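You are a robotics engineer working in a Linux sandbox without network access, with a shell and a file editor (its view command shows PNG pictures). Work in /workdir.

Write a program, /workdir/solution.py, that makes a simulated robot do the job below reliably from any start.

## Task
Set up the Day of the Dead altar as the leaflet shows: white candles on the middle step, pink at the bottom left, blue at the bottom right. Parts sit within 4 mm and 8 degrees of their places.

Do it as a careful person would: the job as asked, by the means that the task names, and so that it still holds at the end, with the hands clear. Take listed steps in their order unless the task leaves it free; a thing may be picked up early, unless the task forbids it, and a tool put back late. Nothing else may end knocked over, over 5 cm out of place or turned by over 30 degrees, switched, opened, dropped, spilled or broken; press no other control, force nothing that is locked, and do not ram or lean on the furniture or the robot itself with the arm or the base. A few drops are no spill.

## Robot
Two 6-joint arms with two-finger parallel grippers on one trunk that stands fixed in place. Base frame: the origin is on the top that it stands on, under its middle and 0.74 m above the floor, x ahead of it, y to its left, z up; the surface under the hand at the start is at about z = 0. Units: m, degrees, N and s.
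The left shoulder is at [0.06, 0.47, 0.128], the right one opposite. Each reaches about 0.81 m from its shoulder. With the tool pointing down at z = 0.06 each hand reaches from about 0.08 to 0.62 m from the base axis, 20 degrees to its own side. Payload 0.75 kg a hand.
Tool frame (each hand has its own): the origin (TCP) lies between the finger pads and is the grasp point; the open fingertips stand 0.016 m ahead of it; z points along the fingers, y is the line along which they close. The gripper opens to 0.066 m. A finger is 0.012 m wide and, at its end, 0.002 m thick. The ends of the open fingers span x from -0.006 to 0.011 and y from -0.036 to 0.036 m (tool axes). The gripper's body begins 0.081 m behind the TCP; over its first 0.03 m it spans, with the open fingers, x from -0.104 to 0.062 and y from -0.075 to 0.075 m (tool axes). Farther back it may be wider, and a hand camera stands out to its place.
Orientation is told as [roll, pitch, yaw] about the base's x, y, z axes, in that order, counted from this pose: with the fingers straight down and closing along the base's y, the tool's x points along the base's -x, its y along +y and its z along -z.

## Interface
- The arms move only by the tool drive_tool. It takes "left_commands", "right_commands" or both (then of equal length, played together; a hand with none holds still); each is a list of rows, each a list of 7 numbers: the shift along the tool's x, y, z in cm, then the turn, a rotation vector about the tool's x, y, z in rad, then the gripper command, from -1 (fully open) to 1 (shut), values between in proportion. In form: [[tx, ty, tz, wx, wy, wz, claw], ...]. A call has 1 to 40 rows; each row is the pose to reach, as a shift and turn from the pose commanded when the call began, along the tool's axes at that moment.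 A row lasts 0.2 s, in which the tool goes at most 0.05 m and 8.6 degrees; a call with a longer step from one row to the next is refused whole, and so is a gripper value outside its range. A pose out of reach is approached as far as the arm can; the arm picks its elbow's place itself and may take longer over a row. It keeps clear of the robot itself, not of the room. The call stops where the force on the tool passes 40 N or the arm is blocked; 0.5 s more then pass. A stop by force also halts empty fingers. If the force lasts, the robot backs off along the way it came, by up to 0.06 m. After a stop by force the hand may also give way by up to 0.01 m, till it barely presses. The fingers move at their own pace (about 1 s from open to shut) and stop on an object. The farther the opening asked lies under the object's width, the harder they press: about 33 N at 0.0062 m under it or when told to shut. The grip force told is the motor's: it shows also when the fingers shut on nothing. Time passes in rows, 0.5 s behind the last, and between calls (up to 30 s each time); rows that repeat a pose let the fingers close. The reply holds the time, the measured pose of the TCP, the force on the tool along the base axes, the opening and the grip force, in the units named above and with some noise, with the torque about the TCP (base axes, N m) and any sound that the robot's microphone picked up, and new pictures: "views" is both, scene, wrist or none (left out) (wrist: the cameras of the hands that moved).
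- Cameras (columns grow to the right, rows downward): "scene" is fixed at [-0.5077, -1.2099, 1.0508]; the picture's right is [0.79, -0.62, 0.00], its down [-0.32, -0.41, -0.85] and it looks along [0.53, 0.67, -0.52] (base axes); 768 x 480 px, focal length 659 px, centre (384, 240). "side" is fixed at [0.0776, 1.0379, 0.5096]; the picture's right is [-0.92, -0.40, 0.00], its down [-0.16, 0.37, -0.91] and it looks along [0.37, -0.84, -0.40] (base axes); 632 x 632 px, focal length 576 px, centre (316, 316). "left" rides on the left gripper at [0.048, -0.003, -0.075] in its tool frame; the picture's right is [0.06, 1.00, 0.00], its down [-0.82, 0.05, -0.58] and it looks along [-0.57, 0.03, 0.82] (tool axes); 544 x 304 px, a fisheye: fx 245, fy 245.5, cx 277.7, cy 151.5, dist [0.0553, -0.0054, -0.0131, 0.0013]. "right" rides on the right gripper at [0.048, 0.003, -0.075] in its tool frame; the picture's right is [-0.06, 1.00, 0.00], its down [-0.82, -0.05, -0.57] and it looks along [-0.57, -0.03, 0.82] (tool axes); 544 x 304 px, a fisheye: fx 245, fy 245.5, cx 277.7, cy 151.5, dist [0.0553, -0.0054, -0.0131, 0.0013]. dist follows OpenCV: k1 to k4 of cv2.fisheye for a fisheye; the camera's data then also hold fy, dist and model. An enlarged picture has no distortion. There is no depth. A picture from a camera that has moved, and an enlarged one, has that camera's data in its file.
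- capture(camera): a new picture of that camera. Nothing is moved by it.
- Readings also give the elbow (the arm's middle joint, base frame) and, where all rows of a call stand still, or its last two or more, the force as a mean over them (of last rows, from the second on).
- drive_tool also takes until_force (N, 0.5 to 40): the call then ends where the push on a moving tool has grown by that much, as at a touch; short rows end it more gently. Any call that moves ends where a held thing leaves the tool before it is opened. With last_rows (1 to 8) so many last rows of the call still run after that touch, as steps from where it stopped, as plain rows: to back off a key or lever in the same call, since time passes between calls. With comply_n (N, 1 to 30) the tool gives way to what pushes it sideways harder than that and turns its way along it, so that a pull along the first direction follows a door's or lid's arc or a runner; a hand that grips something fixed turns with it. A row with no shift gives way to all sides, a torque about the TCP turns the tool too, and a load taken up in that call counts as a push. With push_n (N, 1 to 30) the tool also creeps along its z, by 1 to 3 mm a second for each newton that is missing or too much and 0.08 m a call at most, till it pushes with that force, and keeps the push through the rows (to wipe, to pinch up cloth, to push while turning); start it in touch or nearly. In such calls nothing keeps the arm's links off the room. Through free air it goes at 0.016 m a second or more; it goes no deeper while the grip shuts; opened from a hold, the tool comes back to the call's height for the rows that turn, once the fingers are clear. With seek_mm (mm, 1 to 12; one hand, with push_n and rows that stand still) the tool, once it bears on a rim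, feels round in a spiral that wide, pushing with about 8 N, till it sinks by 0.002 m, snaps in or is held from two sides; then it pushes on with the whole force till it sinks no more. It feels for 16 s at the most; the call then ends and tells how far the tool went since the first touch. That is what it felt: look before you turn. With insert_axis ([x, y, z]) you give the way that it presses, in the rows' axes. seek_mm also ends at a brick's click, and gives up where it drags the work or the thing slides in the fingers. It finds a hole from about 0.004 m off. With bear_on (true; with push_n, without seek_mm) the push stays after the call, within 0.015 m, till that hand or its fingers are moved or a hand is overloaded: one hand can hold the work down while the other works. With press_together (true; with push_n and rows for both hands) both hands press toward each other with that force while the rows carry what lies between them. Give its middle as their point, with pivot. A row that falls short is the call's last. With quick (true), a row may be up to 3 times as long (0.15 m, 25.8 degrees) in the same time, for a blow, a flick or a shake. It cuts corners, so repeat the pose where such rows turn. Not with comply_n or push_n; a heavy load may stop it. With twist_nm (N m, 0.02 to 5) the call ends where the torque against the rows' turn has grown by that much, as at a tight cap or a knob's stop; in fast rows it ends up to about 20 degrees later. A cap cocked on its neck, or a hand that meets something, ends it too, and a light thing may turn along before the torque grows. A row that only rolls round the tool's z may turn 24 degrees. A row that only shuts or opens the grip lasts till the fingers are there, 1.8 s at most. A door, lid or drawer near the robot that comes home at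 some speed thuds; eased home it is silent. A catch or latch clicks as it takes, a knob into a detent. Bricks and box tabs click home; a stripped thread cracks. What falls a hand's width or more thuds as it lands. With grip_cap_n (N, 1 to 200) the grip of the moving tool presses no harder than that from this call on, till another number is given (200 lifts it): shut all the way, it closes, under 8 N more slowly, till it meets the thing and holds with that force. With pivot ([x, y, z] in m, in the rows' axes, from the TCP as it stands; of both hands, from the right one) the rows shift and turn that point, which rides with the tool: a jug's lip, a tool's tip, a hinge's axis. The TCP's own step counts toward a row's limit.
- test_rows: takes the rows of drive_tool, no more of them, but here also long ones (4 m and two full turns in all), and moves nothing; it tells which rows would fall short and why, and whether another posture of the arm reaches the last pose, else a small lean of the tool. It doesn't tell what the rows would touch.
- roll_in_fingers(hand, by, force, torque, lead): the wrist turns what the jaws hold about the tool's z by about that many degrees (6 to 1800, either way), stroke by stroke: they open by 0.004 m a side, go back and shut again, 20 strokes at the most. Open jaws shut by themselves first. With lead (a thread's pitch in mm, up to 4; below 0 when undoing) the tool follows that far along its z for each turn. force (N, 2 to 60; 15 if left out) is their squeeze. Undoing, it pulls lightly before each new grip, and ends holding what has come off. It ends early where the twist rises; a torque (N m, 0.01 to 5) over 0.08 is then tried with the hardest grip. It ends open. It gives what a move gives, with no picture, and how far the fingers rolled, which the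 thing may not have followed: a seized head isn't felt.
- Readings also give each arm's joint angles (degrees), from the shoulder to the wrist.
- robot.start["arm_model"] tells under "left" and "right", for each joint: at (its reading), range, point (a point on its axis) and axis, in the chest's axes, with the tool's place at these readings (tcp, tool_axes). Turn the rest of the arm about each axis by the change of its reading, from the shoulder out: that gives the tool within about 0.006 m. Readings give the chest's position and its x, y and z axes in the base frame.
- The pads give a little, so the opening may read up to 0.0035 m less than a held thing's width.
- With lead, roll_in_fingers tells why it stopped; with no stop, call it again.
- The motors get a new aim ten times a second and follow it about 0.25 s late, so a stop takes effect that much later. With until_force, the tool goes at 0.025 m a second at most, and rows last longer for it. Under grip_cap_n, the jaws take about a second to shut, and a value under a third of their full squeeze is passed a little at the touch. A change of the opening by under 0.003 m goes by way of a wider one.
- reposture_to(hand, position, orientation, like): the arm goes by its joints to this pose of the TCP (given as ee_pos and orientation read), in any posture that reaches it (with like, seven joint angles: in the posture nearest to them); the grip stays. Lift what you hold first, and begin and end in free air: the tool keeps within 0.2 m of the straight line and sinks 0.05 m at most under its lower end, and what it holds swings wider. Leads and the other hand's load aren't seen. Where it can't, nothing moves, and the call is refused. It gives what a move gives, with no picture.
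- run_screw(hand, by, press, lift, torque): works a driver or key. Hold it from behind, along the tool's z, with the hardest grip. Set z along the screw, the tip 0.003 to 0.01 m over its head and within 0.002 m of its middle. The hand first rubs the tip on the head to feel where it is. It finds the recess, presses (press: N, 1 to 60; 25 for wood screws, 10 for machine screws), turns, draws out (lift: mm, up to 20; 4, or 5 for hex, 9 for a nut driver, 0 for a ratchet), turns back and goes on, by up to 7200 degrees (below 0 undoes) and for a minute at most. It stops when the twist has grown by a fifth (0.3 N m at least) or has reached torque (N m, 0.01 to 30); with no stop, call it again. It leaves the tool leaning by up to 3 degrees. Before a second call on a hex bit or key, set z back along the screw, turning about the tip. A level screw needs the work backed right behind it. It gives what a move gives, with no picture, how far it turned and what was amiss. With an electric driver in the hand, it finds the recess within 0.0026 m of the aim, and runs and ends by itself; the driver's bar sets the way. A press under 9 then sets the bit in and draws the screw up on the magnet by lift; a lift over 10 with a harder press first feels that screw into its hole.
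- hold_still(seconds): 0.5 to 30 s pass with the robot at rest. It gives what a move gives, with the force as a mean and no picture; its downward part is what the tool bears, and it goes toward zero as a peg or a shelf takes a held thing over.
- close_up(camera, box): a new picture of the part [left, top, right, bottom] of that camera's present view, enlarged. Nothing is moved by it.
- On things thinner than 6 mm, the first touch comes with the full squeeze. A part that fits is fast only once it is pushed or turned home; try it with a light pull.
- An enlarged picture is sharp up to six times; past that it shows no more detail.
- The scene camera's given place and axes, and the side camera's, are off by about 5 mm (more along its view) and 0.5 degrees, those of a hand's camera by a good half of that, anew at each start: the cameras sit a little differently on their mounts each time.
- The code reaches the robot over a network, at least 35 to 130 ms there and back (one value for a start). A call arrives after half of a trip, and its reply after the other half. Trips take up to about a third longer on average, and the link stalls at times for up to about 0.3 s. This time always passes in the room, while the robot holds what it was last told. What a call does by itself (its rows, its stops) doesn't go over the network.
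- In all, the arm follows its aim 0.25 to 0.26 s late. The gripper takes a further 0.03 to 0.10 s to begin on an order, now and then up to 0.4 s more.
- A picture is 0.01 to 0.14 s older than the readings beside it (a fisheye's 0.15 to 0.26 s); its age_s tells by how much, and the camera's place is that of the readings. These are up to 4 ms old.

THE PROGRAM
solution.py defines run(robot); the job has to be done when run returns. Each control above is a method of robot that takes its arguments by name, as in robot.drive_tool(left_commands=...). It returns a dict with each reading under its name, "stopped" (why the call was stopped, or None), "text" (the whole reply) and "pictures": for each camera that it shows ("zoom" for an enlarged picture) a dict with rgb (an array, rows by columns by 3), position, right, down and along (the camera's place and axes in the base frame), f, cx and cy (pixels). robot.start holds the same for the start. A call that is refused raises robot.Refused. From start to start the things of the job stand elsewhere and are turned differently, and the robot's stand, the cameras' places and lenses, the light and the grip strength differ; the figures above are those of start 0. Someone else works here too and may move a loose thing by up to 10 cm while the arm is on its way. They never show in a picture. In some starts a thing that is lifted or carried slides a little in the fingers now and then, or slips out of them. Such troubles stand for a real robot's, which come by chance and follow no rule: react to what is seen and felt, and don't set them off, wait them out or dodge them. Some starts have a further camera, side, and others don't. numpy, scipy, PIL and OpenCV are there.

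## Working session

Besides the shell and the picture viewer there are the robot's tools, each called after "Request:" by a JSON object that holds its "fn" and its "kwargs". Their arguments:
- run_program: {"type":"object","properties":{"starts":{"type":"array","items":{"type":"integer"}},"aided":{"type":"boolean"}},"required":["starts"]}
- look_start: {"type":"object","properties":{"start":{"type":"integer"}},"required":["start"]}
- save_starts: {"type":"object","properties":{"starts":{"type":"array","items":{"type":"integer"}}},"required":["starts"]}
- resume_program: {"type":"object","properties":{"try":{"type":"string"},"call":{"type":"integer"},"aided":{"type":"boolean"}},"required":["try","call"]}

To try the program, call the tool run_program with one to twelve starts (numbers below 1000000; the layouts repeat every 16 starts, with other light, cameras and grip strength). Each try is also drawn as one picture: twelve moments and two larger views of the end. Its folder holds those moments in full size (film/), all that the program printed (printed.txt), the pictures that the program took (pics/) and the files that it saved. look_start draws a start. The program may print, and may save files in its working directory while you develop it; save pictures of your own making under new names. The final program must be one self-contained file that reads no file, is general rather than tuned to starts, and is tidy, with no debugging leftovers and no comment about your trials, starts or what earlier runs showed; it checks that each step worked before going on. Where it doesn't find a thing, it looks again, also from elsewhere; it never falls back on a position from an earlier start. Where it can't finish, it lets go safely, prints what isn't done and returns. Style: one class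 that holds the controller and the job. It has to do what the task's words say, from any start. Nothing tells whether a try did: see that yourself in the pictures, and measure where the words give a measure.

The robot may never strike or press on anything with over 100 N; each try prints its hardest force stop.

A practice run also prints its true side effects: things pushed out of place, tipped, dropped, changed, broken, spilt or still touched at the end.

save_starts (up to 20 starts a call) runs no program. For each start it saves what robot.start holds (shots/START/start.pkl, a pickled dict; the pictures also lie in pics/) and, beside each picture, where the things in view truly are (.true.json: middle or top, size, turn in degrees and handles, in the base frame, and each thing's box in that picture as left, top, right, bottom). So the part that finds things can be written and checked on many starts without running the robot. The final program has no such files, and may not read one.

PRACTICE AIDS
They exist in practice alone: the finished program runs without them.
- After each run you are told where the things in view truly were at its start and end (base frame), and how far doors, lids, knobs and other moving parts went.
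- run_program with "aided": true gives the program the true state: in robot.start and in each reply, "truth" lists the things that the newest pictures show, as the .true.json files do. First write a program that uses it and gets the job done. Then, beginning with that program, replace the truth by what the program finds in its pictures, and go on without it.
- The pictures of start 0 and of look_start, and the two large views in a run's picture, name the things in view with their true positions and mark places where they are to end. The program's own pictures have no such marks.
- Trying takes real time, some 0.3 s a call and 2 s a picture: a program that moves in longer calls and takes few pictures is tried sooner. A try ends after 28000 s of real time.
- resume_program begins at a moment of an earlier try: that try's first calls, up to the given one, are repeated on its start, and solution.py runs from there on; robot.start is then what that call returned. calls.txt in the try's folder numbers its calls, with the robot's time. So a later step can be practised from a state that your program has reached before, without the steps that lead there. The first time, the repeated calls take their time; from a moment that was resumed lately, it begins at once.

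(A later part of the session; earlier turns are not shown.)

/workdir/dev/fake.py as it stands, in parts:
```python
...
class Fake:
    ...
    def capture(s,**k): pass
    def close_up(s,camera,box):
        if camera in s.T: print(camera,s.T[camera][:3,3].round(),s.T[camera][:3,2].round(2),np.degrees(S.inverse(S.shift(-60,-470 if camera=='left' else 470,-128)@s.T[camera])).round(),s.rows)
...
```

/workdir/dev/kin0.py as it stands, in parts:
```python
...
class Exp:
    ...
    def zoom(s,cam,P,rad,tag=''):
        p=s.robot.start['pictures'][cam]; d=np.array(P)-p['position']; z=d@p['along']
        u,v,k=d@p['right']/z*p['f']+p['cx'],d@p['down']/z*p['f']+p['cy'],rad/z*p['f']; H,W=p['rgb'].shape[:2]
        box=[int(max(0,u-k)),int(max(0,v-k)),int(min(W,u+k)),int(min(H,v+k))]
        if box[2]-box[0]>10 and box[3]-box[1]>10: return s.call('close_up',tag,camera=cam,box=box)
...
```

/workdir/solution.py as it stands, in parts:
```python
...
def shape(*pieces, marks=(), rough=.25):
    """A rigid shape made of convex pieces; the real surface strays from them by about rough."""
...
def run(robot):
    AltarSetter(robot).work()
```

View /tmp/end3.png

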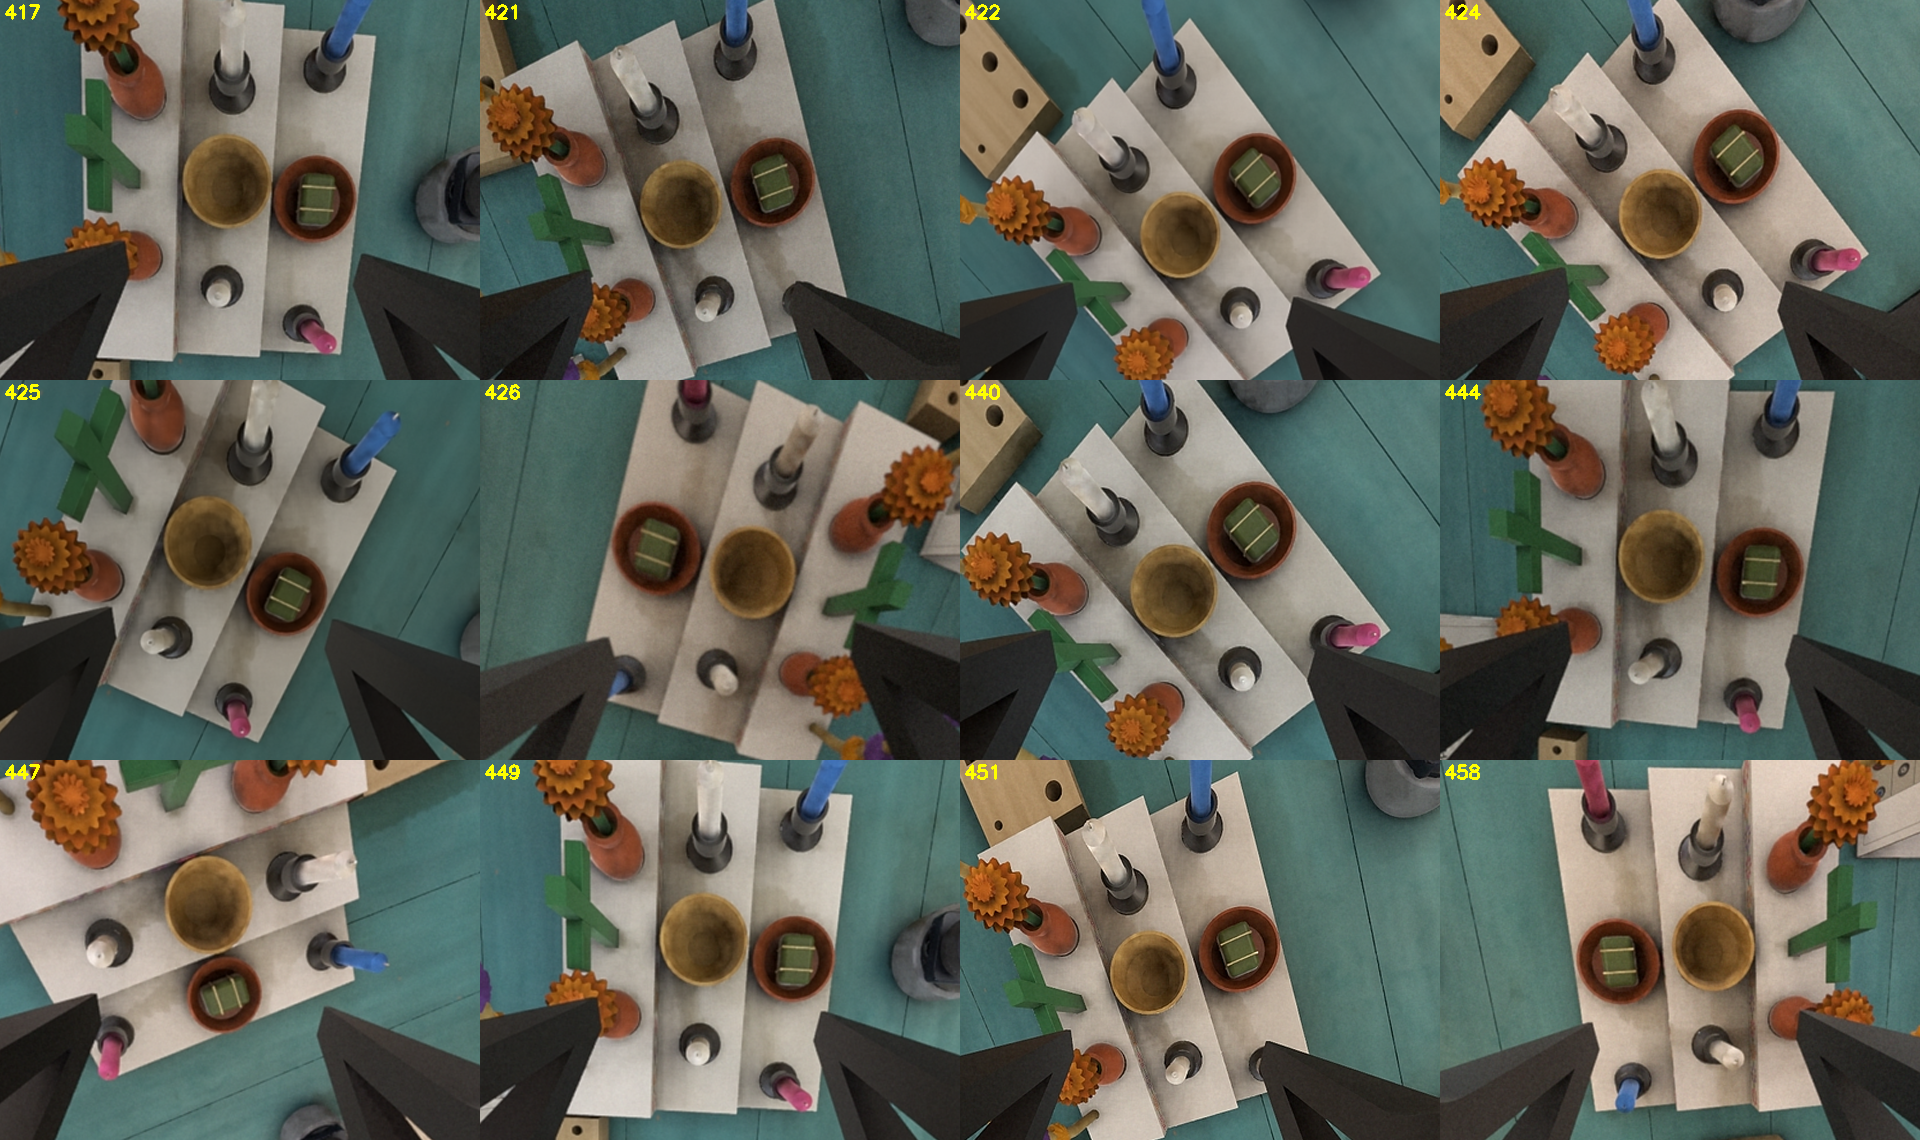

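```bash
cd /workdir/runs; sed -n 90,150p 045_start425/calls.txt | tr '\n' ';'; echo; ls 045_start425/pics | head -120 | tr '\n' ' '; cd ..; grep -n "    def \|^def \|^class " solution.py | awk -F'def ' '{print $1 $2}' | cut -c1-70 | tr -s ' ' | tr '\n' ';'
```

```text
90 254.0 s drive_tool;91 256.0 s drive_tool;92 258.0 s drive_tool;93 261.6 s drive_tool;94 267.1 s drive_tool;95 270.9 s drive_tool;96 279.5 s drive_tool;97 279.6 s close_up;98 279.8 s close_up;99 282.5 s drive_tool;100 283.6 s drive_tool;101 284.6 s drive_tool;102 285.6 s drive_tool;103 287.6 s drive_tool;104 290.8 s drive_tool;105 290.9 s close_up;106 291.1 s close_up;107 293.6 s drive_tool;108 297.3 s drive_tool;109 297.4 s close_up;110 297.5 s close_up;111 301.9 s drive_tool;112 305.8 s drive_tool;113 305.9 s close_up;114 309.8 s drive_tool;115 311.8 s drive_tool;116 315.9 s drive_tool;117 320.1 s drive_tool;118 325.7 s drive_tool;119 330.6 s drive_tool;120 330.7 s close_up;121 330.9 s close_up;122 334.0 s drive_tool;123 336.2 s drive_tool;124 338.2 s drive_tool;125 341.9 s drive_tool;126 348.0 s drive_tool;127 354.9 s drive_tool;128 363.8 s drive_tool;129 367.0 s drive_tool;130 367.1 s close_up;131 367.2 s close_up;132 370.2 s drive_tool;133 371.2 s drive_tool;134 372.2 s drive_tool;135 373.3 s drive_tool;136 374.3 s drive_tool;137 375.3 s drive_tool;138 376.3 s drive_tool;139 378.3 s drive_tool;140 381.3 s drive_tool;141 381.4 s close_up;142 381.5 s close_up;143 383.6 s drive_tool;144 387.3 s drive_tool;145 387.4 s close_up;146 387.5 s close_up;147 398.6 s drive_tool;148 407.9 s drive_tool;149 411.4 s drive_tool;150 411.5 s close_up;
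000_left.json 000_left.png 000_right.json 000_right.png 000_scene.json 000_scene.png 000_side.json 000_side.png 013_zoom.json 013_zoom.png 014_zoom.json 014_zoom.png 017_zoom.json 017_zoom.png 019_zoom.json 019_zoom.png 022_zoom.json 022_zoom.png 025_zoom.json 025_zoom.png 028_zoom.json 028_zoom.png 031_zoom.json 031_zoom.png 034_zoom.json 034_zoom.png 037_zoom.json 037_zoom.png 039_zoom.json 039_zoom.png 042_zoom.json 042_zoom.png 044_zoom.json 044_zoom.png 049_zoom.json 049_zoom.png 051_zoom.json 051_zoom.png 054_zoom.json 054_zoom.png 056_zoom.json 056_zoom.png 059_zoom.json 059_zoom.png 061_zoom.json 061_zoom.png 064_zoom.json 064_zoom.png 066_zoom.json 066_zoom.png 069_zoom.json 069_zoom.png 071_zoom.json 071_zoom.png 073_zoom.json 073_zoom.png 076_zoom.json 076_zoom.png 082_zoom.json 082_zoom.png 088_zoom.json 088_zoom.png 089_zoom.json 089_zoom.png 098_zoom.json 098_zoom.png 099_zoom.json 099_zoom.png 105_zoom.json 105_zoom.png 106_zoom.json 106_zoom.png 114_zoom.json 114_zoom.png 115_zoom.json 115_zoom.png 124_zoom.json 124_zoom.png 125_zoom.json 125_zoom.png 133_zoom.json 133_zoom.png 134_zoom.json 134_zoom.png 137_zoom.json 137_zoom.png 138_zoom.json 138_zoom.png 142_zoom.json 142_zoom.png 150_zoom.json 150_zoom.png 151_zoom.json 151_zoom.png 162_zoom.json 162_zoom.png 163_zoom.json 163_zoom.png 174_zoom.json 174_zoom.png 175_zoom.json 175_zoom.png 178_zoom.json 178_zoom.png 179_zoom.json 179_zoom.png 184_zoom.json 184_zoom.png 191_zoom.json 191_zoom.png 192_zoom.json 192_zoom.png 205_zoom.json 205_zoom.png 206_zoom.json 206_zoom.png 209_zoom.json 209_zoom.png 216_zoom.json 216_zoom.png 28:shift(x=0., y=0., z=0.):;36:turn(axis, angle):;46:twist(step):;53:untwist(pose):;58:apply(pose, points):;64:unit(vectors):;68:dot(a, b):;72:combos(*axes):;77:around(count):;82:eased(count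):;90:solid(points, colour, hollow=False):;113:shape(*pieces, marks=(), rough=.25):;126:mark(corners, colour):;134:box(xs, ys, zs):;139:lathe(*profile, sides=36):;145:ball(centre, radius):;150:hoop(radius, half_width, half_height, angles):;157:beads(start, end, count):;243:family(kind):;248:symmetries(kind):;254:rests(kind):;299:hand_beads(opening):;305:frames(joints):;313:forward(joints):;317:inverse(tool):;329:sag(joints):;356:colour_table():;373:thing(kind, pose, form=None):;377:middle(item):;381:project(view, points):;387:rays(view, pixels):;392:floor_spots(view, directions):;397:framed(view, pixels, border=0):;402:sample(image, pixels):;407:lattice(view, step):;413:log_colour(rgb):;417:share(view, rgb, colour):;423:lighted(colour, pose):;428:cast(things, eye, directions):;445:ground(things, places):;452:depth_map(view, things):;464:contour(view, item, others, limit):;481:outline(view, item, others):;491:search(views, item, poses, blur, others=()):;505:scatter(item, reach, step, yaws):;512:jiggle(item, spread, pivot):;518:match(view, item, others, reach):;545:fit(views, item, others, spread, reaches=(6, 3, 1.5), pivot=None):;571:locate(views, item, others, spread, pivot, far=True):;587:presence(views, item, others):;599:credit(views, item, others, quality):;604:votes(views, things, points, colour, doubt=.1):;619:sweep(views, form, rest, things, places, heights, yaws):;645:area(low, high, step):;669:effort(change):;674:class AltarSetter:;677: __init__(self, robot):;696: new_arm(name, side):;708: camera_pose(picture):;712: read(self, reply):;722: other(self, arm):;726: joints(arm):;729: tool(self, arm):;733: reach(arm, tools):;739: links(arm, joints, width):;745: stand(self):;751: obstacles(self, arm=None, ignored=(), ghosts=()):;765: clearance(self, arm, joints, obstacles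, hand, limit=SAFE + 5, ;787: load(part, grip):;796: hand(self, arm):;802: route(self, arm, goal, room):;807: line(start, end, step):;810: stride(start, end):;819: grow(tree, target):;824: shortened(way):;844: anchor(self, arm):;854: drive(self, arm, commands, **options):;878: follow(self, arm, path, rest=2):;887: travel(self, arm, goal):;904: go_home(self):;911: glide(self, arm, *goals, pace=10):;920: nudge(self, arm, steps):;926: land(self, arm, points, places, depth, tolerance):;945: set_jaws(self, arm, opening, **options):;952: aim_view(self, view):;961: picture(self, camera, window):;967: make_view(self, camera, shot):;975: balance(self, view):;996: register(self, view, rough=False):;1019: calibrate(self, arm):;1023: misfit(scaled):;1033: recentre(self):;1041: others(self, *items):;1044: find_table(self, views):;1052: on_table(self, points, margin):;1055: find_leaflet(self, views):;1071: supports(self):;1075: leeway(item, reach):;1079: guesses(self, kind, count, views, low, high, ways):;1108: tumbles(self, kind, views, low, high):;1123: misfit(poses):;1138: lies_still(self, item):;1145: confirm(self, kind, count, views, poses):;1169: named(self, kind):;1172: seek(self, kind, count, views, low=(-130, -700), high=(800, 7;1185: best_views(self, views, item, count=5):;1195: vantage(self, arm, points, distances, slope, eyes=(), ghosts=;1219: look(self, arm, window=WIDE, rough=False):;1225: look_from(self, arm, joints, window=WIDE):;1234: grasps(kind, play, awkward=False):;1254: stages(part, tools, rise=0):;1262: ease(self, arm, stages, obstacles, opening, awkward=False):;1284: takings(self, arm, part, group, obstacles):;1292: access(self, part, ghosts=()):;1298: settings(self, arm, part, task, tools, opening):;1305: transfer(self, part, task, detour=-np.inf):;1328: hand_gap(giver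, tool, opening):;1334: meeting(self, giver, task):;1361: post_watch(self, arm, part, task, tool, passing=()):;1376: make_way(self, arm, tool):;1385: swings(self, part, pads, views):;1392: measure(self, arm, views):;1407: close_on(self, plan):;1426: let_go(self, arm, part):;1432: pick_up(self, plan):;1447: hand_over(self, giver, task):;1463: best_setting(self, arm, task, like):;1479: sits(self, arm, feet, seat):;1484: put_down(self, arm, task, tool):;1519: move(self, plan, task):;1526: deliver(self, arm, task):;1534: parkings(self, part, rest, slack=20):;1548: park(self, part, task):;1564: study_altar(self, arm):;1586: scan(self, arm):;1595: survey(self):;1614: take_stock(self, views):;1623: parts(self):;1627: recheck(self, item, views, pose=None):;1638: occupant(self, task):;1643: done(self, task):;1660: review(self, spot):;1677: find_tip(self, candle):;1689: missing(self):;1693: restock(self, views, *region):;1698: search_table(self):;1703: clear_back(self):;1718: advance(self, task):;1754: set_aside(self, arm):;1761: attempt(self, action, *arguments):;1778: lay_down(self, arm):;1790: work(self):;1805: next_task(self):;1810: carry_on(self):;1820:run(robot):;
```

```bash
cd /workdir/runs/045_start425/pics; python - <<'E'
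import cv2,numpy as np
ns=[82,88,89,98,99,105,106,114,115,124,125,133]
T=[]
for n in ns:
    im=cv2.imread(f'{n:03d}_zoom.png'); h,w=im.shape[:2]; s=min(480/w,340/h); im=cv2.resize(im,None,fx=s,fy=s,interpolation=cv2.INTER_AREA)
    t=np.zeros((340,480,3),'u1'); t[:im.shape[0],:im.shape[1]]=im[:340,:480]; cv2.putText(t,str(n),(5,22),0,.7,(0,255,255),2); T.append(t)
cv2.imwrite('/tmp/a425.png',np.vstack([np.hstack(T[i:i+4]) for i in (0,4,8)]))
E
sed -n 1385,1533p /workdir/solution.py; sed -n 1718,1821p /workdir/solution.py
```

```text
    def swings(self, part, pads, views):
        """Poses that a held part may have: the supposed one, then the likeliest ones swung round between the pads."""
        poses = pads @ turn("y", around(24)) @ inv(pads) @ part.pose
        yield poses[0]
        shown = [presence(views, thing(part.kind, pose), self.others(part)) for pose in poses[1:]]
        yield from poses[1:][np.argsort(-np.nan_to_num(shown))[:3]]

    def measure(self, arm, views):
        """Finds how a part sits in the fingers. Tells whether it is seen there."""
        part, pads, found = arm.held, self.tool(arm) @ shift(*PADS), []
        part.pose = self.tool(arm) @ arm.grip
        for pose in self.swings(part, pads, views):
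            item = thing(part.kind, pose)
            quality = locate(views, item, self.others(part), (1.2, .4, 1.2, 1, 2.2, 1), pads)
            found.append((np.nan_to_num(quality) - .12 * bool(found), item.pose))
            if quality > .6:
                break
        quality, pose = max(found, key=lambda entry: entry[0])
        if quality > .45:
            part.pose, arm.grip = pose, inv(self.tool(arm)) @ pose
        return quality > .45

    def close_on(self, plan):
        """Goes in along the fingers and shuts them on a part."""
        arm, part, tool = plan.arm, plan.part, plan.part.pose @ inv(plan.grip)
        if not self.reach(arm, self.stages(part, tool)[:2 if plan.group.awkward else 4])[1].all():
            raise RuntimeError("the %s is not as it seemed" % part.kind)
        arm.play, arm.slack, self.spot = plan.group.opening - plan.group.width, 10, middle(part)
        self.glide(arm, *self.stages(part, tool)[[2, 0]])
        if norm((self.tool(arm) - tool)[:3, 3]) > 8:
            self.glide(arm, *self.stages(part, tool)[2:4])
            raise RuntimeError("the fingers do not get to the %s" % part.kind)
        soft = part.kind in ("tamal", "marigold") and plan.group.width > 15
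        self.set_jaws(arm, 0, grip_cap_n=4 if soft else 25)
        if arm.width < .7 or abs(arm.width + 2 - plan.group.width) > 7:
            self.let_go(arm, part)
            raise RuntimeError("the fingers missed the %s" % part.kind)
        arm.held, arm.held_width = part, arm.width
        arm.grip = inv(self.tool(arm)) @ part.pose
        arm.grip[1, 3] -= apply(arm.grip @ inv(plan.grip), PADS)[1]

    def let_go(self, arm, part):
        """Opens the fingers a little and backs off along them."""
        arm.held = None
        self.set_jaws(arm, min(arm.width + 1 + arm.play, OPEN))
        self.glide(arm, *self.stages(part, self.tool(arm))[2:4])

    def pick_up(self, plan):
        """Goes to a part, makes sure that it and its neighbours are still there, and lifts it."""
        arm, part = plan.arm, plan.part
        arm.opening = plan.group.opening
        self.make_way(arm, self.stages(part, part.pose @ inv(plan.grip))[3])
        expected, view = middle(part), self.look(arm)
        gone = [item for item in self.parts()
                if norm(middle(item) - expected) < 160 and presence([view], item, self.others(item)) < .15]
        self.things = self.others(*gone)
        if gone or not self.recheck(part, [view]) or norm(middle(part) - expected) > 7:
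            self.spot = expected
            raise RuntimeError("things have been moved")
        self.close_on(plan)
        self.glide(arm, *self.stages(part, self.tool(arm), RISE)[5:], pace=7)

    def hand_over(self, giver, task):
        """Passes a part to the other hand, which takes it as it suits the goal."""
        offer, plan = self.meeting(giver, task)
        taker = plan.arm
        self.travel(taker, HOME)
        self.travel(giver, offer)
        taker.opening = plan.group.opening
        self.travel(taker, self.reach(taker, plan.part.pose @ inv(plan.grip) @ shift(z=-BACK))[0])
        if not self.measure(giver, [self.look(arm) for arm in self.arms]):
            raise RuntimeError("the %s is not seen in the fingers" % task.kind)
        if self.hand_gap(giver, inv(plan.grip), plan.group.opening) < 1:
            raise RuntimeError("the %s has slid in the fingers" % task.kind)
        self.close_on(plan)
        self.let_go(giver, plan.part)
        self.travel(giver, HOME)

    def best_setting(self, arm, task, like):
        """The tool pose, near another one, at which a hand best lets go of what it holds at a goal; None if it cannot.

        If need be the part is let go leaning, and a little early, as far as the goal's slack allows.
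        """
        form, pivots = arm.held.shape, shift(*task.goal[:3, 3]) @ turn("z", around(9))
        for lean in task.slack * np.array([0, .15, .4, 1]):
            seats = (pivots @ turn("x", lean * DEG) @ inv(pivots) @ task.goal)[:9 if lean else 1]
            lift = apply(task.goal, form.corners)[:, 2].min() - apply(seats, form.corners)[..., 2].min(1)
            seats = inv(task.goal) @ shift(z=lift + min(.6 * lean, 8)) @ seats
            tools = (seats[:, None] @ symmetries(arm.held.kind) @ inv(arm.grip)).reshape(-1, 4, 4)
            poses, scores = self.settings(arm, arm.held, task, tools, min(arm.width + arm.play, OPEN))
            if np.isfinite(scores.max()):
                return poses[(scores - 5 * norm((poses - like)[:, :3, :3], axis=(1, 2))).argmax()]
        return None

    def sits(self, arm, feet, seat):
        """Whether both hands' cameras show the feet of a held part at their places."""
        seen = self.measure(arm, [self.look(arm), self.look(self.other(arm), NEAR)])
        return seen and norm(apply(self.tool(arm) @ arm.grip, feet) - apply(seat, feet), axis=1).max() < 12

    def put_down(self, arm, task, tool):
        """Brings a part over a goal, corrects by what both hands' cameras see, and lowers it till it sits."""
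        part, watcher, base = arm.held, self.other(arm), task.base and self.occupant(task.base)
        feet = np.array([(0, y, 0) for y in ((-120, 120) if part.kind == "arch" else [0])])
        aside = (base.pose - task.base.goal)[:2, 3] if base else (0, 0)
        rim = max(task.depth - (tool @ arm.grip - task.goal)[2, 3], 1)
        self.make_way(arm, self.stages(part, tool, rim + HOVER)[6])
        if effort(self.joints(watcher) - HOME) < 30:
            self.post_watch(arm, part, task, tool)
        for attempt in range(4):
            if not self.measure(arm, [self.look(arm), self.look(watcher, NEAR)]) and task.kind:
                raise RuntimeError("the %s is not seen in the fingers" % task.kind)
            tool = self.best_setting(arm, task, tool)
            if tool is None:
                raise RuntimeError("the %s has turned in the fingers" % part.kind)
            seat = tool @ arm.grip
            rim = max(task.depth - (seat - task.goal)[2, 3], 1)
            if norm(untwist(inv(tool) @ self.tool(arm))[3:]) > 8 * DEG:
                self.make_way(arm, self.stages(part, tool, rim + HOVER)[6])
            self.glide(arm, shift(*aside, rim + HOVER) @ tool, shift(*aside, rim + 3 + 3 * len(feet)) @ tool, pace=7)
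            mouths = apply(shift(*aside, rim) @ seat, feet)
            self.land(arm, apply(arm.grip, feet), mouths, min(2.5 * rim, 7), 1 if base else .6)
            height = (part.pose - seat)[2, 3]
            if rim > 5 and height < rim - 2:
                self.glide(arm, shift(z=-3) @ tool, pace=4)
                height = (part.pose - seat)[2, 3]
            self.spot = seat[:3, 3]
            if height < max(2 + attempt, rim / 3) and (task.kind not in SLENDER or self.sits(arm, feet, seat)):
                self.let_go(arm, part)
                if not self.recheck(part, [self.look(arm), self.look(watcher, NEAR)], task.goal):
                    raise RuntimeError("the %s did not stay" % part.kind)
                return
            self.glide(arm, *self.stages(part, tool, rim + HOVER)[5:], pace=7)
        raise RuntimeError("the %s does not go in" % part.kind)

    def move(self, plan, task):
        """Takes a part straight to a goal."""
        arm, part = plan.arm, plan.part
        self.post_watch(arm, part, task, plan.place, self.stages(part, part.pose @ inv(plan.grip), RISE)[[3, 0, 6]])
        self.pick_up(plan)
        self.put_down(arm, task, plan.place @ plan.grip @ inv(arm.grip))

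    def deliver(self, arm, task):
        """Puts what a hand holds at a goal, if its grip allows that. Tells whether it did."""
        tool = self.best_setting(arm, task, np.zeros((4, 4)))
        if tool is not None:
            self.post_watch(arm, arm.held, task, tool, [self.tool(arm)])
            self.put_down(arm, task, tool)
        return tool is not None

    def advance(self, task):
        """Does what a task needs next."""
        arm = next((arm for arm in self.arms if arm.held), None)
        if arm:
            wanted = arm.held.kind == task.kind and task.tries % 5
            if wanted and self.deliver(arm, task):
                return
            if wanted and (family(task.kind) in DETOUR or arm.slack == 30):
                return self.hand_over(arm, task)
            return self.set_aside(arm)
        for above in self.tasks:
            if above.base is task and self.occupant(above):
                return self.park(self.occupant(above), above)
        if task.base and self.occupant(task) and task.tries % 3 == 0 and self.park(self.occupant(task), task):
            return self.advance(task.base)
        used = [self.occupant(other) for other in self.tasks if other is not task]
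        spare = [part for part in self.others(*used) if part.kind == task.kind]
        parts = [self.occupant(task)] if self.occupant(task) else spare
        if not parts:
            task.tries += 3
            return self.search_table()
        for part in parts:
            if family(part.kind) == "candle" and part.pose[2, 2] < .9:
                self.find_tip(part)
        plans = [self.transfer(part, task, DETOUR.get(family(task.kind), -20 - 10 * task.tries)) for part in parts]
        plan = max(plans, key=lambda plan: plan.score)
        if np.isinf(plan.score):
            self.spot, task.tries = middle(parts[0]), task.tries + 3
            raise RuntimeError("the %s is out of reach" % task.kind)
        if plan.direct:
            self.move(plan, task)
        elif family(task.kind) in DETOUR or not self.park(plan.part, task):
            self.travel(self.other(plan.arm), HOME)
            self.pick_up(plan)
            self.hand_over(plan.arm, task)

    def set_aside(self, arm):
        """Puts what a hand holds down on the table; each time that this fails, the part may be let go more askew."""
        slack, arm.slack = arm.slack, min(3 * arm.slack, 90)
        ways = rests(arm.held.kind)[:None if slack > 10 else 1]
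        if not any(self.deliver(arm, stop) for rest in ways for stop in self.parkings(arm.held, rest, slack)):
            raise RuntimeError("no place to put the %s down" % arm.held.kind)

    def attempt(self, action, *arguments):
        """Does an action; if that goes wrong, looks at the place where it did, and for whatever got lost."""
        self.spot, known = None, len(self.things)
        try:
            action(*arguments)
        except self.troubles as trouble:
            print("Setback:", trouble)
            for arm in self.arms:
                arm.shunned.append(self.tool(arm))
            with suppress(*self.troubles):
                self.go_home()
                if self.spot is not None:
                    self.review(np.append(self.spot[:2], 20))
        if len(self.things) < known:
            with suppress(*self.troubles):
                self.search_table()

    def lay_down(self, arm):
        """Frees a hand of what it holds: on a free place of the table, or else on whatever is under it."""
        for _ in range(4):
            if arm.held:
                self.attempt(self.set_aside, arm)
        if arm.held:
            part = arm.held
            corners = apply(part.pose, part.shape.corners)
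            gap = (corners[:, 2] - ground(self.others(part), corners[:, :2])).min()
            self.glide(arm, shift(z=-gap) @ self.tool(arm), pace=5)
            self.let_go(arm, part)

    def work(self):
        """Does the whole job, leaves the hands empty and clear, and tells what is not done."""
        try:
            self.survey()
            self.clear_back()
            self.carry_on()
        except self.troubles as trouble:
            print("Stopped:", trouble)
        for arm in self.arms:
            with suppress(*self.troubles):
                self.lay_down(arm)
                self.go_home()
        undone = [task.kind for task in self.tasks if not self.done(task)] if self.tasks else ["all steps"]
        print("Not done: " + ", ".join(undone) if undone else "The altar is set up.")

    def next_task(self):
        """The first step that is not done, can be done, and has not been given up."""
        pending = (task for task in self.tasks if not self.done(task) and task.tries < PATIENCE)
        return next((task for task in pending if not task.base or self.done(task.base)), None)

    def carry_on(self):
        """Works through the leaflet's steps, and looks the whole altar over at the end."""
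        while task := self.next_task():
            self.whim = min(task.tries, 3)
            task.tries += 1
            self.attempt(self.advance, task)
            if not self.next_task():
                self.attempt(self.review, middle(self.altar) + 50 * UP)


def run(robot):
    AltarSetter(robot).work()
```

View /tmp/a425.png

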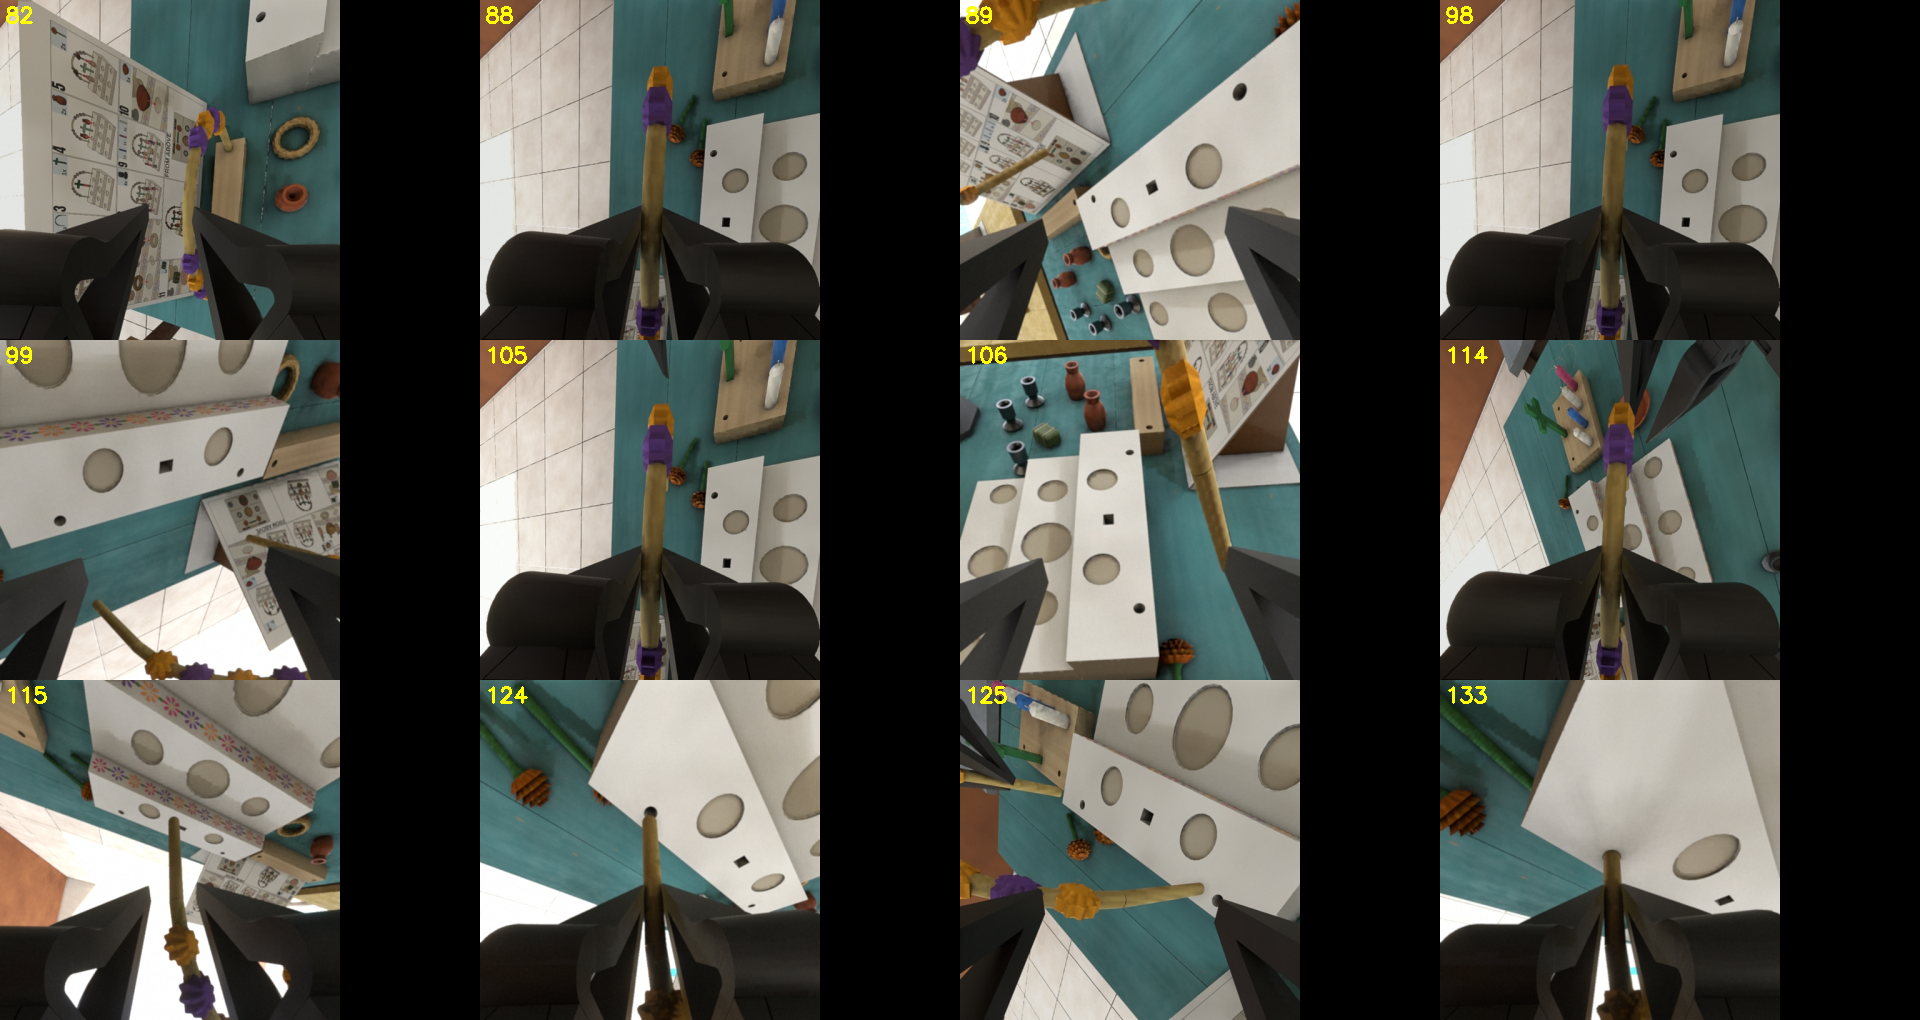

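```bash
cd /workdir/runs/045_start421; python - <<'E'
L=[l.split() for l in open('calls.txt')]
t0=0; out=[]; run=[]
for l in L:
    n,t,k=int(l[0]),float(l[1]),l[3]
    if k=='close_up':
        if run: out.append('['+' '.join(run)+']'); run=[]
        out.append(f'P{n}')
    else: run.append(('R' if k!='drive_tool' else '')+'%.1f'%(t-t0))
    t0=t
print(' '.join(out),run)
print({len(l) for l in L})
E
sed -n 844,950p /workdir/solution.py
```

```text
[R0.8 2.4 R0.8 2.3 3.0 R0.8 4.0 R0.8 6.0] P10 P11 [6.9] P13 [4.7] P15 [4.6] P17 [6.0] P19 [5.9] P21 [6.7] P23 [5.1] P25 [4.9] P27 [3.4] P29 [2.7] P31 [2.7] P33 [6.8 6.3] P36 [4.3] P38 [9.0 1.9] P41 [4.5] P43 [4.0] P45 [5.0] P47 [4.5] P49 [4.9] P51 [4.7] P53 [3.2] P55 [2.6] P57 [2.7] P59 [6.9 36.5 4.7] P63 [3.7 2.0 3.9 4.8] P68 P69 [3.1 1.0 1.6 1.4 1.7 1.0 2.5 3.0] P78 P79 [2.6 3.6] P82 P83 [5.6 4.4] P86 [3.7 1.9 4.0 4.5 5.4 5.4] P93 P94 [3.1 2.0 2.0 3.5 6.9 5.5 7.8] P102 P103 [3.2 2.0 3.0] P107 P108 [2.4 3.5] P111 P112 [6.2 9.2 1.1] P116 [3.6 2.0 4.1 9.5 4.8] P122 P123 [3.2 1.0 0.9 1.0 1.0 1.0 2.0 1.9 3.6] P133 P134 [6.8 8.9 3.4] P138 [3.9 2.0 4.0 9.5 4.3] P144 P145 [2.9 1.0 1.9 2.0 3.6] P151 P152 [6.3 4.1] P155 [3.8 2.0 4.0 3.4] P160 P161 [4.4 1.0 1.0 2.0 2.0 3.5] P168 P169 [6.7 9.1] P172 [3.6 2.0 4.0 6.5] P177 P178 [3.5 0.9 2.0 3.4] P183 P184 [2.4 3.6] P187 P188 [7.1 4.2] P191 [3.6 2.0 4.0 6.2] P196 P197 [3.5 1.0 1.9 3.6] P202 P203 [2.3 3.6] P206 P207 [11.9 2.0 4.6] P211 [3.6 2.0 4.0 3.3] P216 P217 [3.3 1.0 0.9 1.0 1.0 2.0 2.0 3.5] P226 P227 [5.6 8.7 1.4] P231 [3.6 1.9 4.0 7.5] P236 P237 [3.3 1.9 2.0 3.6] P242 P243 [9.7 6.0] P246 [3.6 2.0 4.0 6.0] P251 P252 [3.2 0.9 1.0 1.0 1.0 1.0 0.9 2.0 2.0 3.6] P263 P264 [11.6 5.1] P267 [3.6 2.0 4.0 6.9] P272 P273 [3.3 1.0 1.0 1.0 1.0 1.0 0.9 1.0 2.0 2.0 3.6] P285 P286 [12.1 4.0] P289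 [3.7 1.9 4.0 4.1] P294 P295 [2.9 1.0 1.0 1.0 1.0 2.0 1.9 3.6] P304 P305 [7.0 6.9] P308 [4.9 R0.8 5.1 R0.8 6.7 R0.8 5.5] P316 [4.5] P318 [7.7 7.4] P321 [7.3 10.4 4.2] P325 [3.7 2.0 4.0 10.0 1.4] P331 P332 [3.5 2.8 0.9 1.0 1.0 1.0 1.0 0.9 1.0 2.0 2.0 3.6] P345 P346 [8.6 8.7 1.0] P350 [3.7 2.0 4.0 7.3] P355 P356 [3.2 2.0 2.1 2.0 3.6] P362 P363 [4.3 6.2] P366 [3.6 2.0 4.0 6.0] P371 P372 [3.3 2.0 2.2 2.0 3.5] P378 P379 [5.8 5.9] P382 [3.6 2.0 4.0 9.4 1.3] P388 P389 [3.1 1.0 0.9 2.0 2.2 2.0 3.6] P397 P398 [5.2 7.0] P401 [3.8 1.9 4.0 4.6] P406 P407 [2.9 0.9 2.0 2.2 2.0 3.6] P414 P415 [7.5 3.4] P418 [3.7 1.9 4.2 7.5] P423 P424 [3.4 2.8 0.9 1.0 1.0 1.0 2.0 2.0 3.6] P434 P435 [5.4 5.5] P438 [3.7 2.0 4.0 4.8] P443 P444 [2.9 1.0 1.0 1.0 1.9 2.0 3.6] P452 P453 [4.7 R0.8 4.5 R0.8 4.9] P459 [4.0] P461 [4.9 6.1] P464 ['6.0']
{4}
    def anchor(self, arm):
        """Commands the pose that the hand has, so that the commanded pose is known again."""
        arm.aim, arm.lead, arm.adrift = arm.reading, np.zeros(6), True
        arm.command = arm.reading - sag(arm.reading)
        pose = arm.shoulder @ forward(arm.command) @ DOWN
        angles = Rotation.from_matrix(pose[:3, :3]).as_euler("xyz", degrees=True)
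        self.read(self.robot.reposture_to(hand=arm.name, position=(pose[:3, 3] / 1000).tolist(),
                                          orientation=angles.tolist()))
        arm.adrift = False  # it stays adrift if the robot refuses, as it does close to the other arm

    def drive(self, arm, commands, **options):
        """Sends joint commands as rows, and makes sure that the arm followed and still has its load."""
        for first in range(0, len(commands), 40):
            chunk = np.array(commands[first:first + 40])
            steps = untwist(inv(forward(arm.command)) @ forward(chunk))
            rows = np.c_[steps[:, :3] / 10, steps[:, 3:], np.full(len(steps), 1 - 2 * arm.opening / OPEN)]
            try:
                reply = self.robot.drive_tool(**{arm.name + "_commands": rows.tolist()}, **options)
            except self.robot.Refused:
                self.anchor(arm)
                raise
            arm.command = chunk[-1]
            self.read(reply)
            trouble, lag = reply["stopped"], untwist(inv(forward(arm.command)) @ forward(arm.reading))
            if arm.held and arm.width < max(arm.held_width - 9, .5):
                trouble = "the %s slipped out" % arm.held.kind
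                self.things, arm.held = self.others(arm.held), None
            if "out of reach" in reply["text"] or norm(lag[:3]) > 45 or norm(lag[3:]) > 7 * DEG:
                trouble = trouble or "it did not follow"
            if trouble:
                self.spot = self.tool(arm)[:3, 3]
                self.anchor(arm)
                raise RuntimeError("the %s arm stopped: %s" % (arm.name, trouble))

    def follow(self, arm, path, rest=2):
        """Takes the arm through joint angles, commanding ahead of them by its sag and friction."""
        commands = []
        for aim in path - arm.offsets:
            arm.lead = np.clip(arm.lead + 8 * (aim - arm.aim), -FRICTION, FRICTION)
            arm.aim = aim
            commands.append(aim - sag(aim) + arm.lead)
        self.drive(arm, commands + commands[-1:] * rest)

    def travel(self, arm, goal):
        """Goes to joint angles by a free way, slowing down at each bend and where it is narrow."""
        if arm.adrift:
            with suppress(self.robot.Refused):
                self.anchor(arm)
        room = self.obstacles(arm), self.hand(arm)
        path, stops = [], self.route(arm, goal, room)
        for start, end in zip(stops, stops[1:]):
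            line = np.linspace(start, end, 31)
            steps = untwist(inv(forward(line[:-1])) @ forward(line[1:]))
            angles = np.maximum(norm(steps[:, 3:], axis=1), np.abs(line[1] - start).max())
            rows = np.maximum(norm(steps[:, :3], axis=1) / 40, angles / (6.8 * DEG)) + 1e-3
            times = np.r_[0, np.cumsum(rows / np.clip(self.clearance(arm, line[1:], *room) / (SAFE + 5), .25, 1))]
            shares = np.interp(eased(int(times[-1]) + 4), times / times[-1], np.linspace(0, 1, len(line)))
            path.append(start + np.outer(shares, end - start))
        self.follow(arm, np.vstack(path))

    def go_home(self):
        """Takes the empty hands up and out of the way."""
        for arm in sorted(self.arms, key=lambda arm: (arm.adrift, -self.tool(arm)[2, 3])):
            if not arm.held and effort(self.joints(arm) - HOME) > 30:
                self.travel(arm, HOME)
                self.anchor(arm)

    def glide(self, arm, *goals, pace=10):
        """Takes the tool straight from pose to pose, by about pace millimetres a row."""
        poses = [arm.base @ forward(arm.aim + arm.offsets)]
        for goal in goals:
            step = untwist(inv(poses[-1]) @ goal)
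            rows = int(max(norm(step[:3]) / pace, norm(step[3:]) / (3 * DEG))) + 3
            poses += list(poses[-1] @ twist(np.outer(eased(rows), step)))
        self.follow(arm, np.clip(self.reach(arm, np.array(poses[1:]))[0], JOINT_LOW - RESERVE, JOINT_HIGH + RESERVE))

    def nudge(self, arm, steps):
        """Adds steps to the joint commands, and takes the pose that comes of it as the aim."""
        self.drive(arm, arm.command + steps)
        arm.aim = arm.reading
        arm.lead = np.clip(arm.command - arm.reading + sag(arm.reading), -FRICTION, FRICTION)

    def land(self, arm, points, places, depth, tolerance):
        """Brings points of the tool, which hover over their places, down through them to a depth.

        The other joints are nudged till the shoulder alone can do it; their friction then keeps the tool on its line.
        """
        for lenience in (1, 1, 1, 1, 1.2, 1.4, 1.6, 1.8, 2, 2.3, 2.6, 3, np.inf):
            spots = apply(arm.base @ forward(self.joints(arm) + np.vstack([np.diag(FRICTION), np.zeros(6)])), points)
            swing, offsets = spots[1] - spots[-1], places - spots
            misses = offsets - swing * offsets[..., 2:] / swing[:, 2:]
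            worst = norm(misses[-1], axis=1).max()
            if worst < tolerance * lenience:
                break
            rates = (misses[-1] - misses[:-1]).reshape(6, -1).T
            step = FRICTION * np.linalg.lstsq(rates, misses[-1].ravel(), rcond=.03)[0] * min(.7, 1 / worst)
            self.nudge(arm, [step, step])
        angle = FRICTION[1] * (offsets[-1, :, 2].mean() - depth) / swing[:, 2].mean()
        slack = FRICTION - (arm.command - arm.reading + sag(arm.reading))
        self.nudge(arm, np.outer(slack[1] + angle * np.r_[eased(5), 1, 1], np.eye(6)[1]))

    def set_jaws(self, arm, opening, **options):
        """Opens or shuts the fingers while the arm stays where it is, without pushing."""
        arm.opening, arm.aim, arm.lead = opening, arm.reading, np.zeros(6)
        self.drive(arm, [arm.aim - sag(arm.aim)] * 7, **options)

    # -------------------------------------------------------------- seeing
```

```bash
cd /workdir; cat > solution.py <<'E'
def run(robot):
    print(robot.start["text"][:1500])
    robot.close_up(camera="left", box=[120, 0, 424, 304])
    robot.capture(camera="scene")
    robot.capture(camera="right")
    try:
        robot.capture(camera="side")
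    except Exception as e:
        print(e)
E
python - <<'E'
import glob
L=[l.split() for l in open('/workdir/runs/045_start421/calls.txt')]
P=[int(l[0]) for l in L if l[3]=='close_up']
Z=sorted(glob.glob('/workdir/runs/045_start421/pics/*zoom.png'))
print(len(P),len(Z),[(p,z[-12:]) for p,z in zip(P,Z) if 300<p<333])
E
```

```text
137 137 [(304, '349_zoom.png'), (305, '350_zoom.png'), (308, '353_zoom.png'), (316, '362_zoom.png'), (318, '364_zoom.png'), (321, '367_zoom.png'), (325, '372_zoom.png'), (331, '378_zoom.png'), (332, '379_zoom.png')]
```

Request:
{"fn": "resume_program", "kwargs": {"try": "045_start421", "call": 309}}

```text
start 421: the program ran to its end; ended at 803 s after 4 calls; force stops 1, the hardest at 40 N; side effects: altar arch is still touched; picture: runs/046_start421/film.png
truly, at the start (base frame, m): wooden cross middle [0.575, -0.126, 0.084], turned -96.0 degrees; clay candlestick middle [0.385, 0.576, 0.022], turned 71.0 degrees; altar candle middle [0.507, -0.044, 0.052], turned -96.0 degrees; clay candlestick middle [0.384, 0.43, 0.022], turned 96.0 degrees; altar candle middle [0.497, -0.144, 0.052], turned -96.0 degrees; clay candlestick middle [0.5, 0.275, 0.022], turned 90.0 degrees; altar candle middle [0.492, -0.193, 0.052], turned -96.0 degrees; clay candlestick middle [0.165, 0.363, 0.022], turned -25.0 degrees; altar candle middle [0.502, -0.094, 0.052], turned -96.0 degrees; bud vase middle [0.399, 0.339, 0.029], turned -29.0 degrees; paper marigold middle [0.189, -0.248, 0.014], turned 142.0 degrees; bud vase middle [0.21, 0.524, 0.029], turned 176.0 degrees; paper marigold middle [0.203, -0.127, 0.014], turned 88.0 degrees; cane arch middle [0.482, 0.473, 0.117], turned -87.0 degrees; vine ring middle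 [0.134, 0.26, 0.008], turned 178.0 degrees; gourd bowl middle [0.31, -0.367, 0.021], turned 169.0 degrees
truly, at the end (base frame, m): wooden cross middle [0.41, 0.12, 0.136], turned 88.0 degrees; clay candlestick middle [0.325, 0.215, 0.081], turned -20.0 degrees; altar candle middle [0.507, -0.044, 0.052], turned -96.0 degrees; clay candlestick middle [0.326, 0.023, 0.081], turned 67.0 degrees; altar candle middle [0.497, -0.144, 0.052], turned -96.0 degrees; clay candlestick middle [0.5, 0.275, 0.022], turned 90.0 degrees; altar candle middle [0.492, -0.193, 0.052], turned -96.0 degrees; clay candlestick middle [0.23, 0.256, 0.049], turned -71.0 degrees; altar candle middle [0.502, -0.094, 0.052], turned -96.0 degrees; bud vase middle [0.402, 0.05, 0.12], turned 92.0 degrees; paper marigold middle [0.403, 0.051, 0.157], turned 115.0 degrees; bud vase middle [0.402, 0.189, 0.12], turned -75.0 degrees; paper marigold middle [0.402, 0.189, 0.157], turned 112.0 degrees; cane arch middle [0.436, 0.12, 0.169], turned -90.0 degrees; vine ring middle [0.325, 0.12, 0.067], turned 151.0 degrees; gourd bowl middle [0.325, 0.12, 0.088], turned -72.0 degrees
time: 802.7
left_ee_pos: [0.5177, 0.2594, 0.0797]
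left_orientation: [2.8, 19.1, -83.3]
left_wrist_force: [-2.3, 3.6, -4.6]
left_wrist_torque: [0.12, 0.08, 0.24]
left_width: 0.0454
left_grasp_force: 0.0
left_joint angles: [31.3, 39.8, 0.0, 60.1, -16.7, 89.9, -51.0]
left_elbow: [0.263, 0.3469, 0.3201]
right_ee_pos: [0.2836, -0.1417, 0.2187]
right_orientation: [-1.4, -31.6, 115.7]
right_wrist_force: [-0.7, -1.3, -0.3]
right_wrist_torque: [0.04, 0.11, 0.02]
right_width: 0.066
right_grasp_force: 0.1
right_joint angles: [41.2, -0.9, 0.0, 98.6, 31.2, 74.0, -80.7]
right_elbow: [0.101, -0.4338, 0.4289]
left joints allow a turn about the tool's z of: [120.0, -220.0]
the left forearm leant on something, up to 10 N
chest position: [0.0001, -0.0, 0.1281]
chest axes: [[1.0, 0.0001, -0.0001], [-0.0001, 1.0, 0.0], [0.0001, 0.0, 1.0]]
stops so far: 1, the hardest at 40 N
stopped in row 22 (left hand): the force on the tool passed its limit at 40 N (the readings are from after the stop); the commanded pose is now the measured one
```

```bash
cd /workdir; cp dev/final_v4.py solution.py; ls -d runs/046*; ls runs/046*/pics | tail -20
```

```text
runs/046_start421
357_zoom.json
357_zoom.png
358_scene.json
358_scene.png
359_right.json
359_right.png
360_side.json
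360_side.png
```

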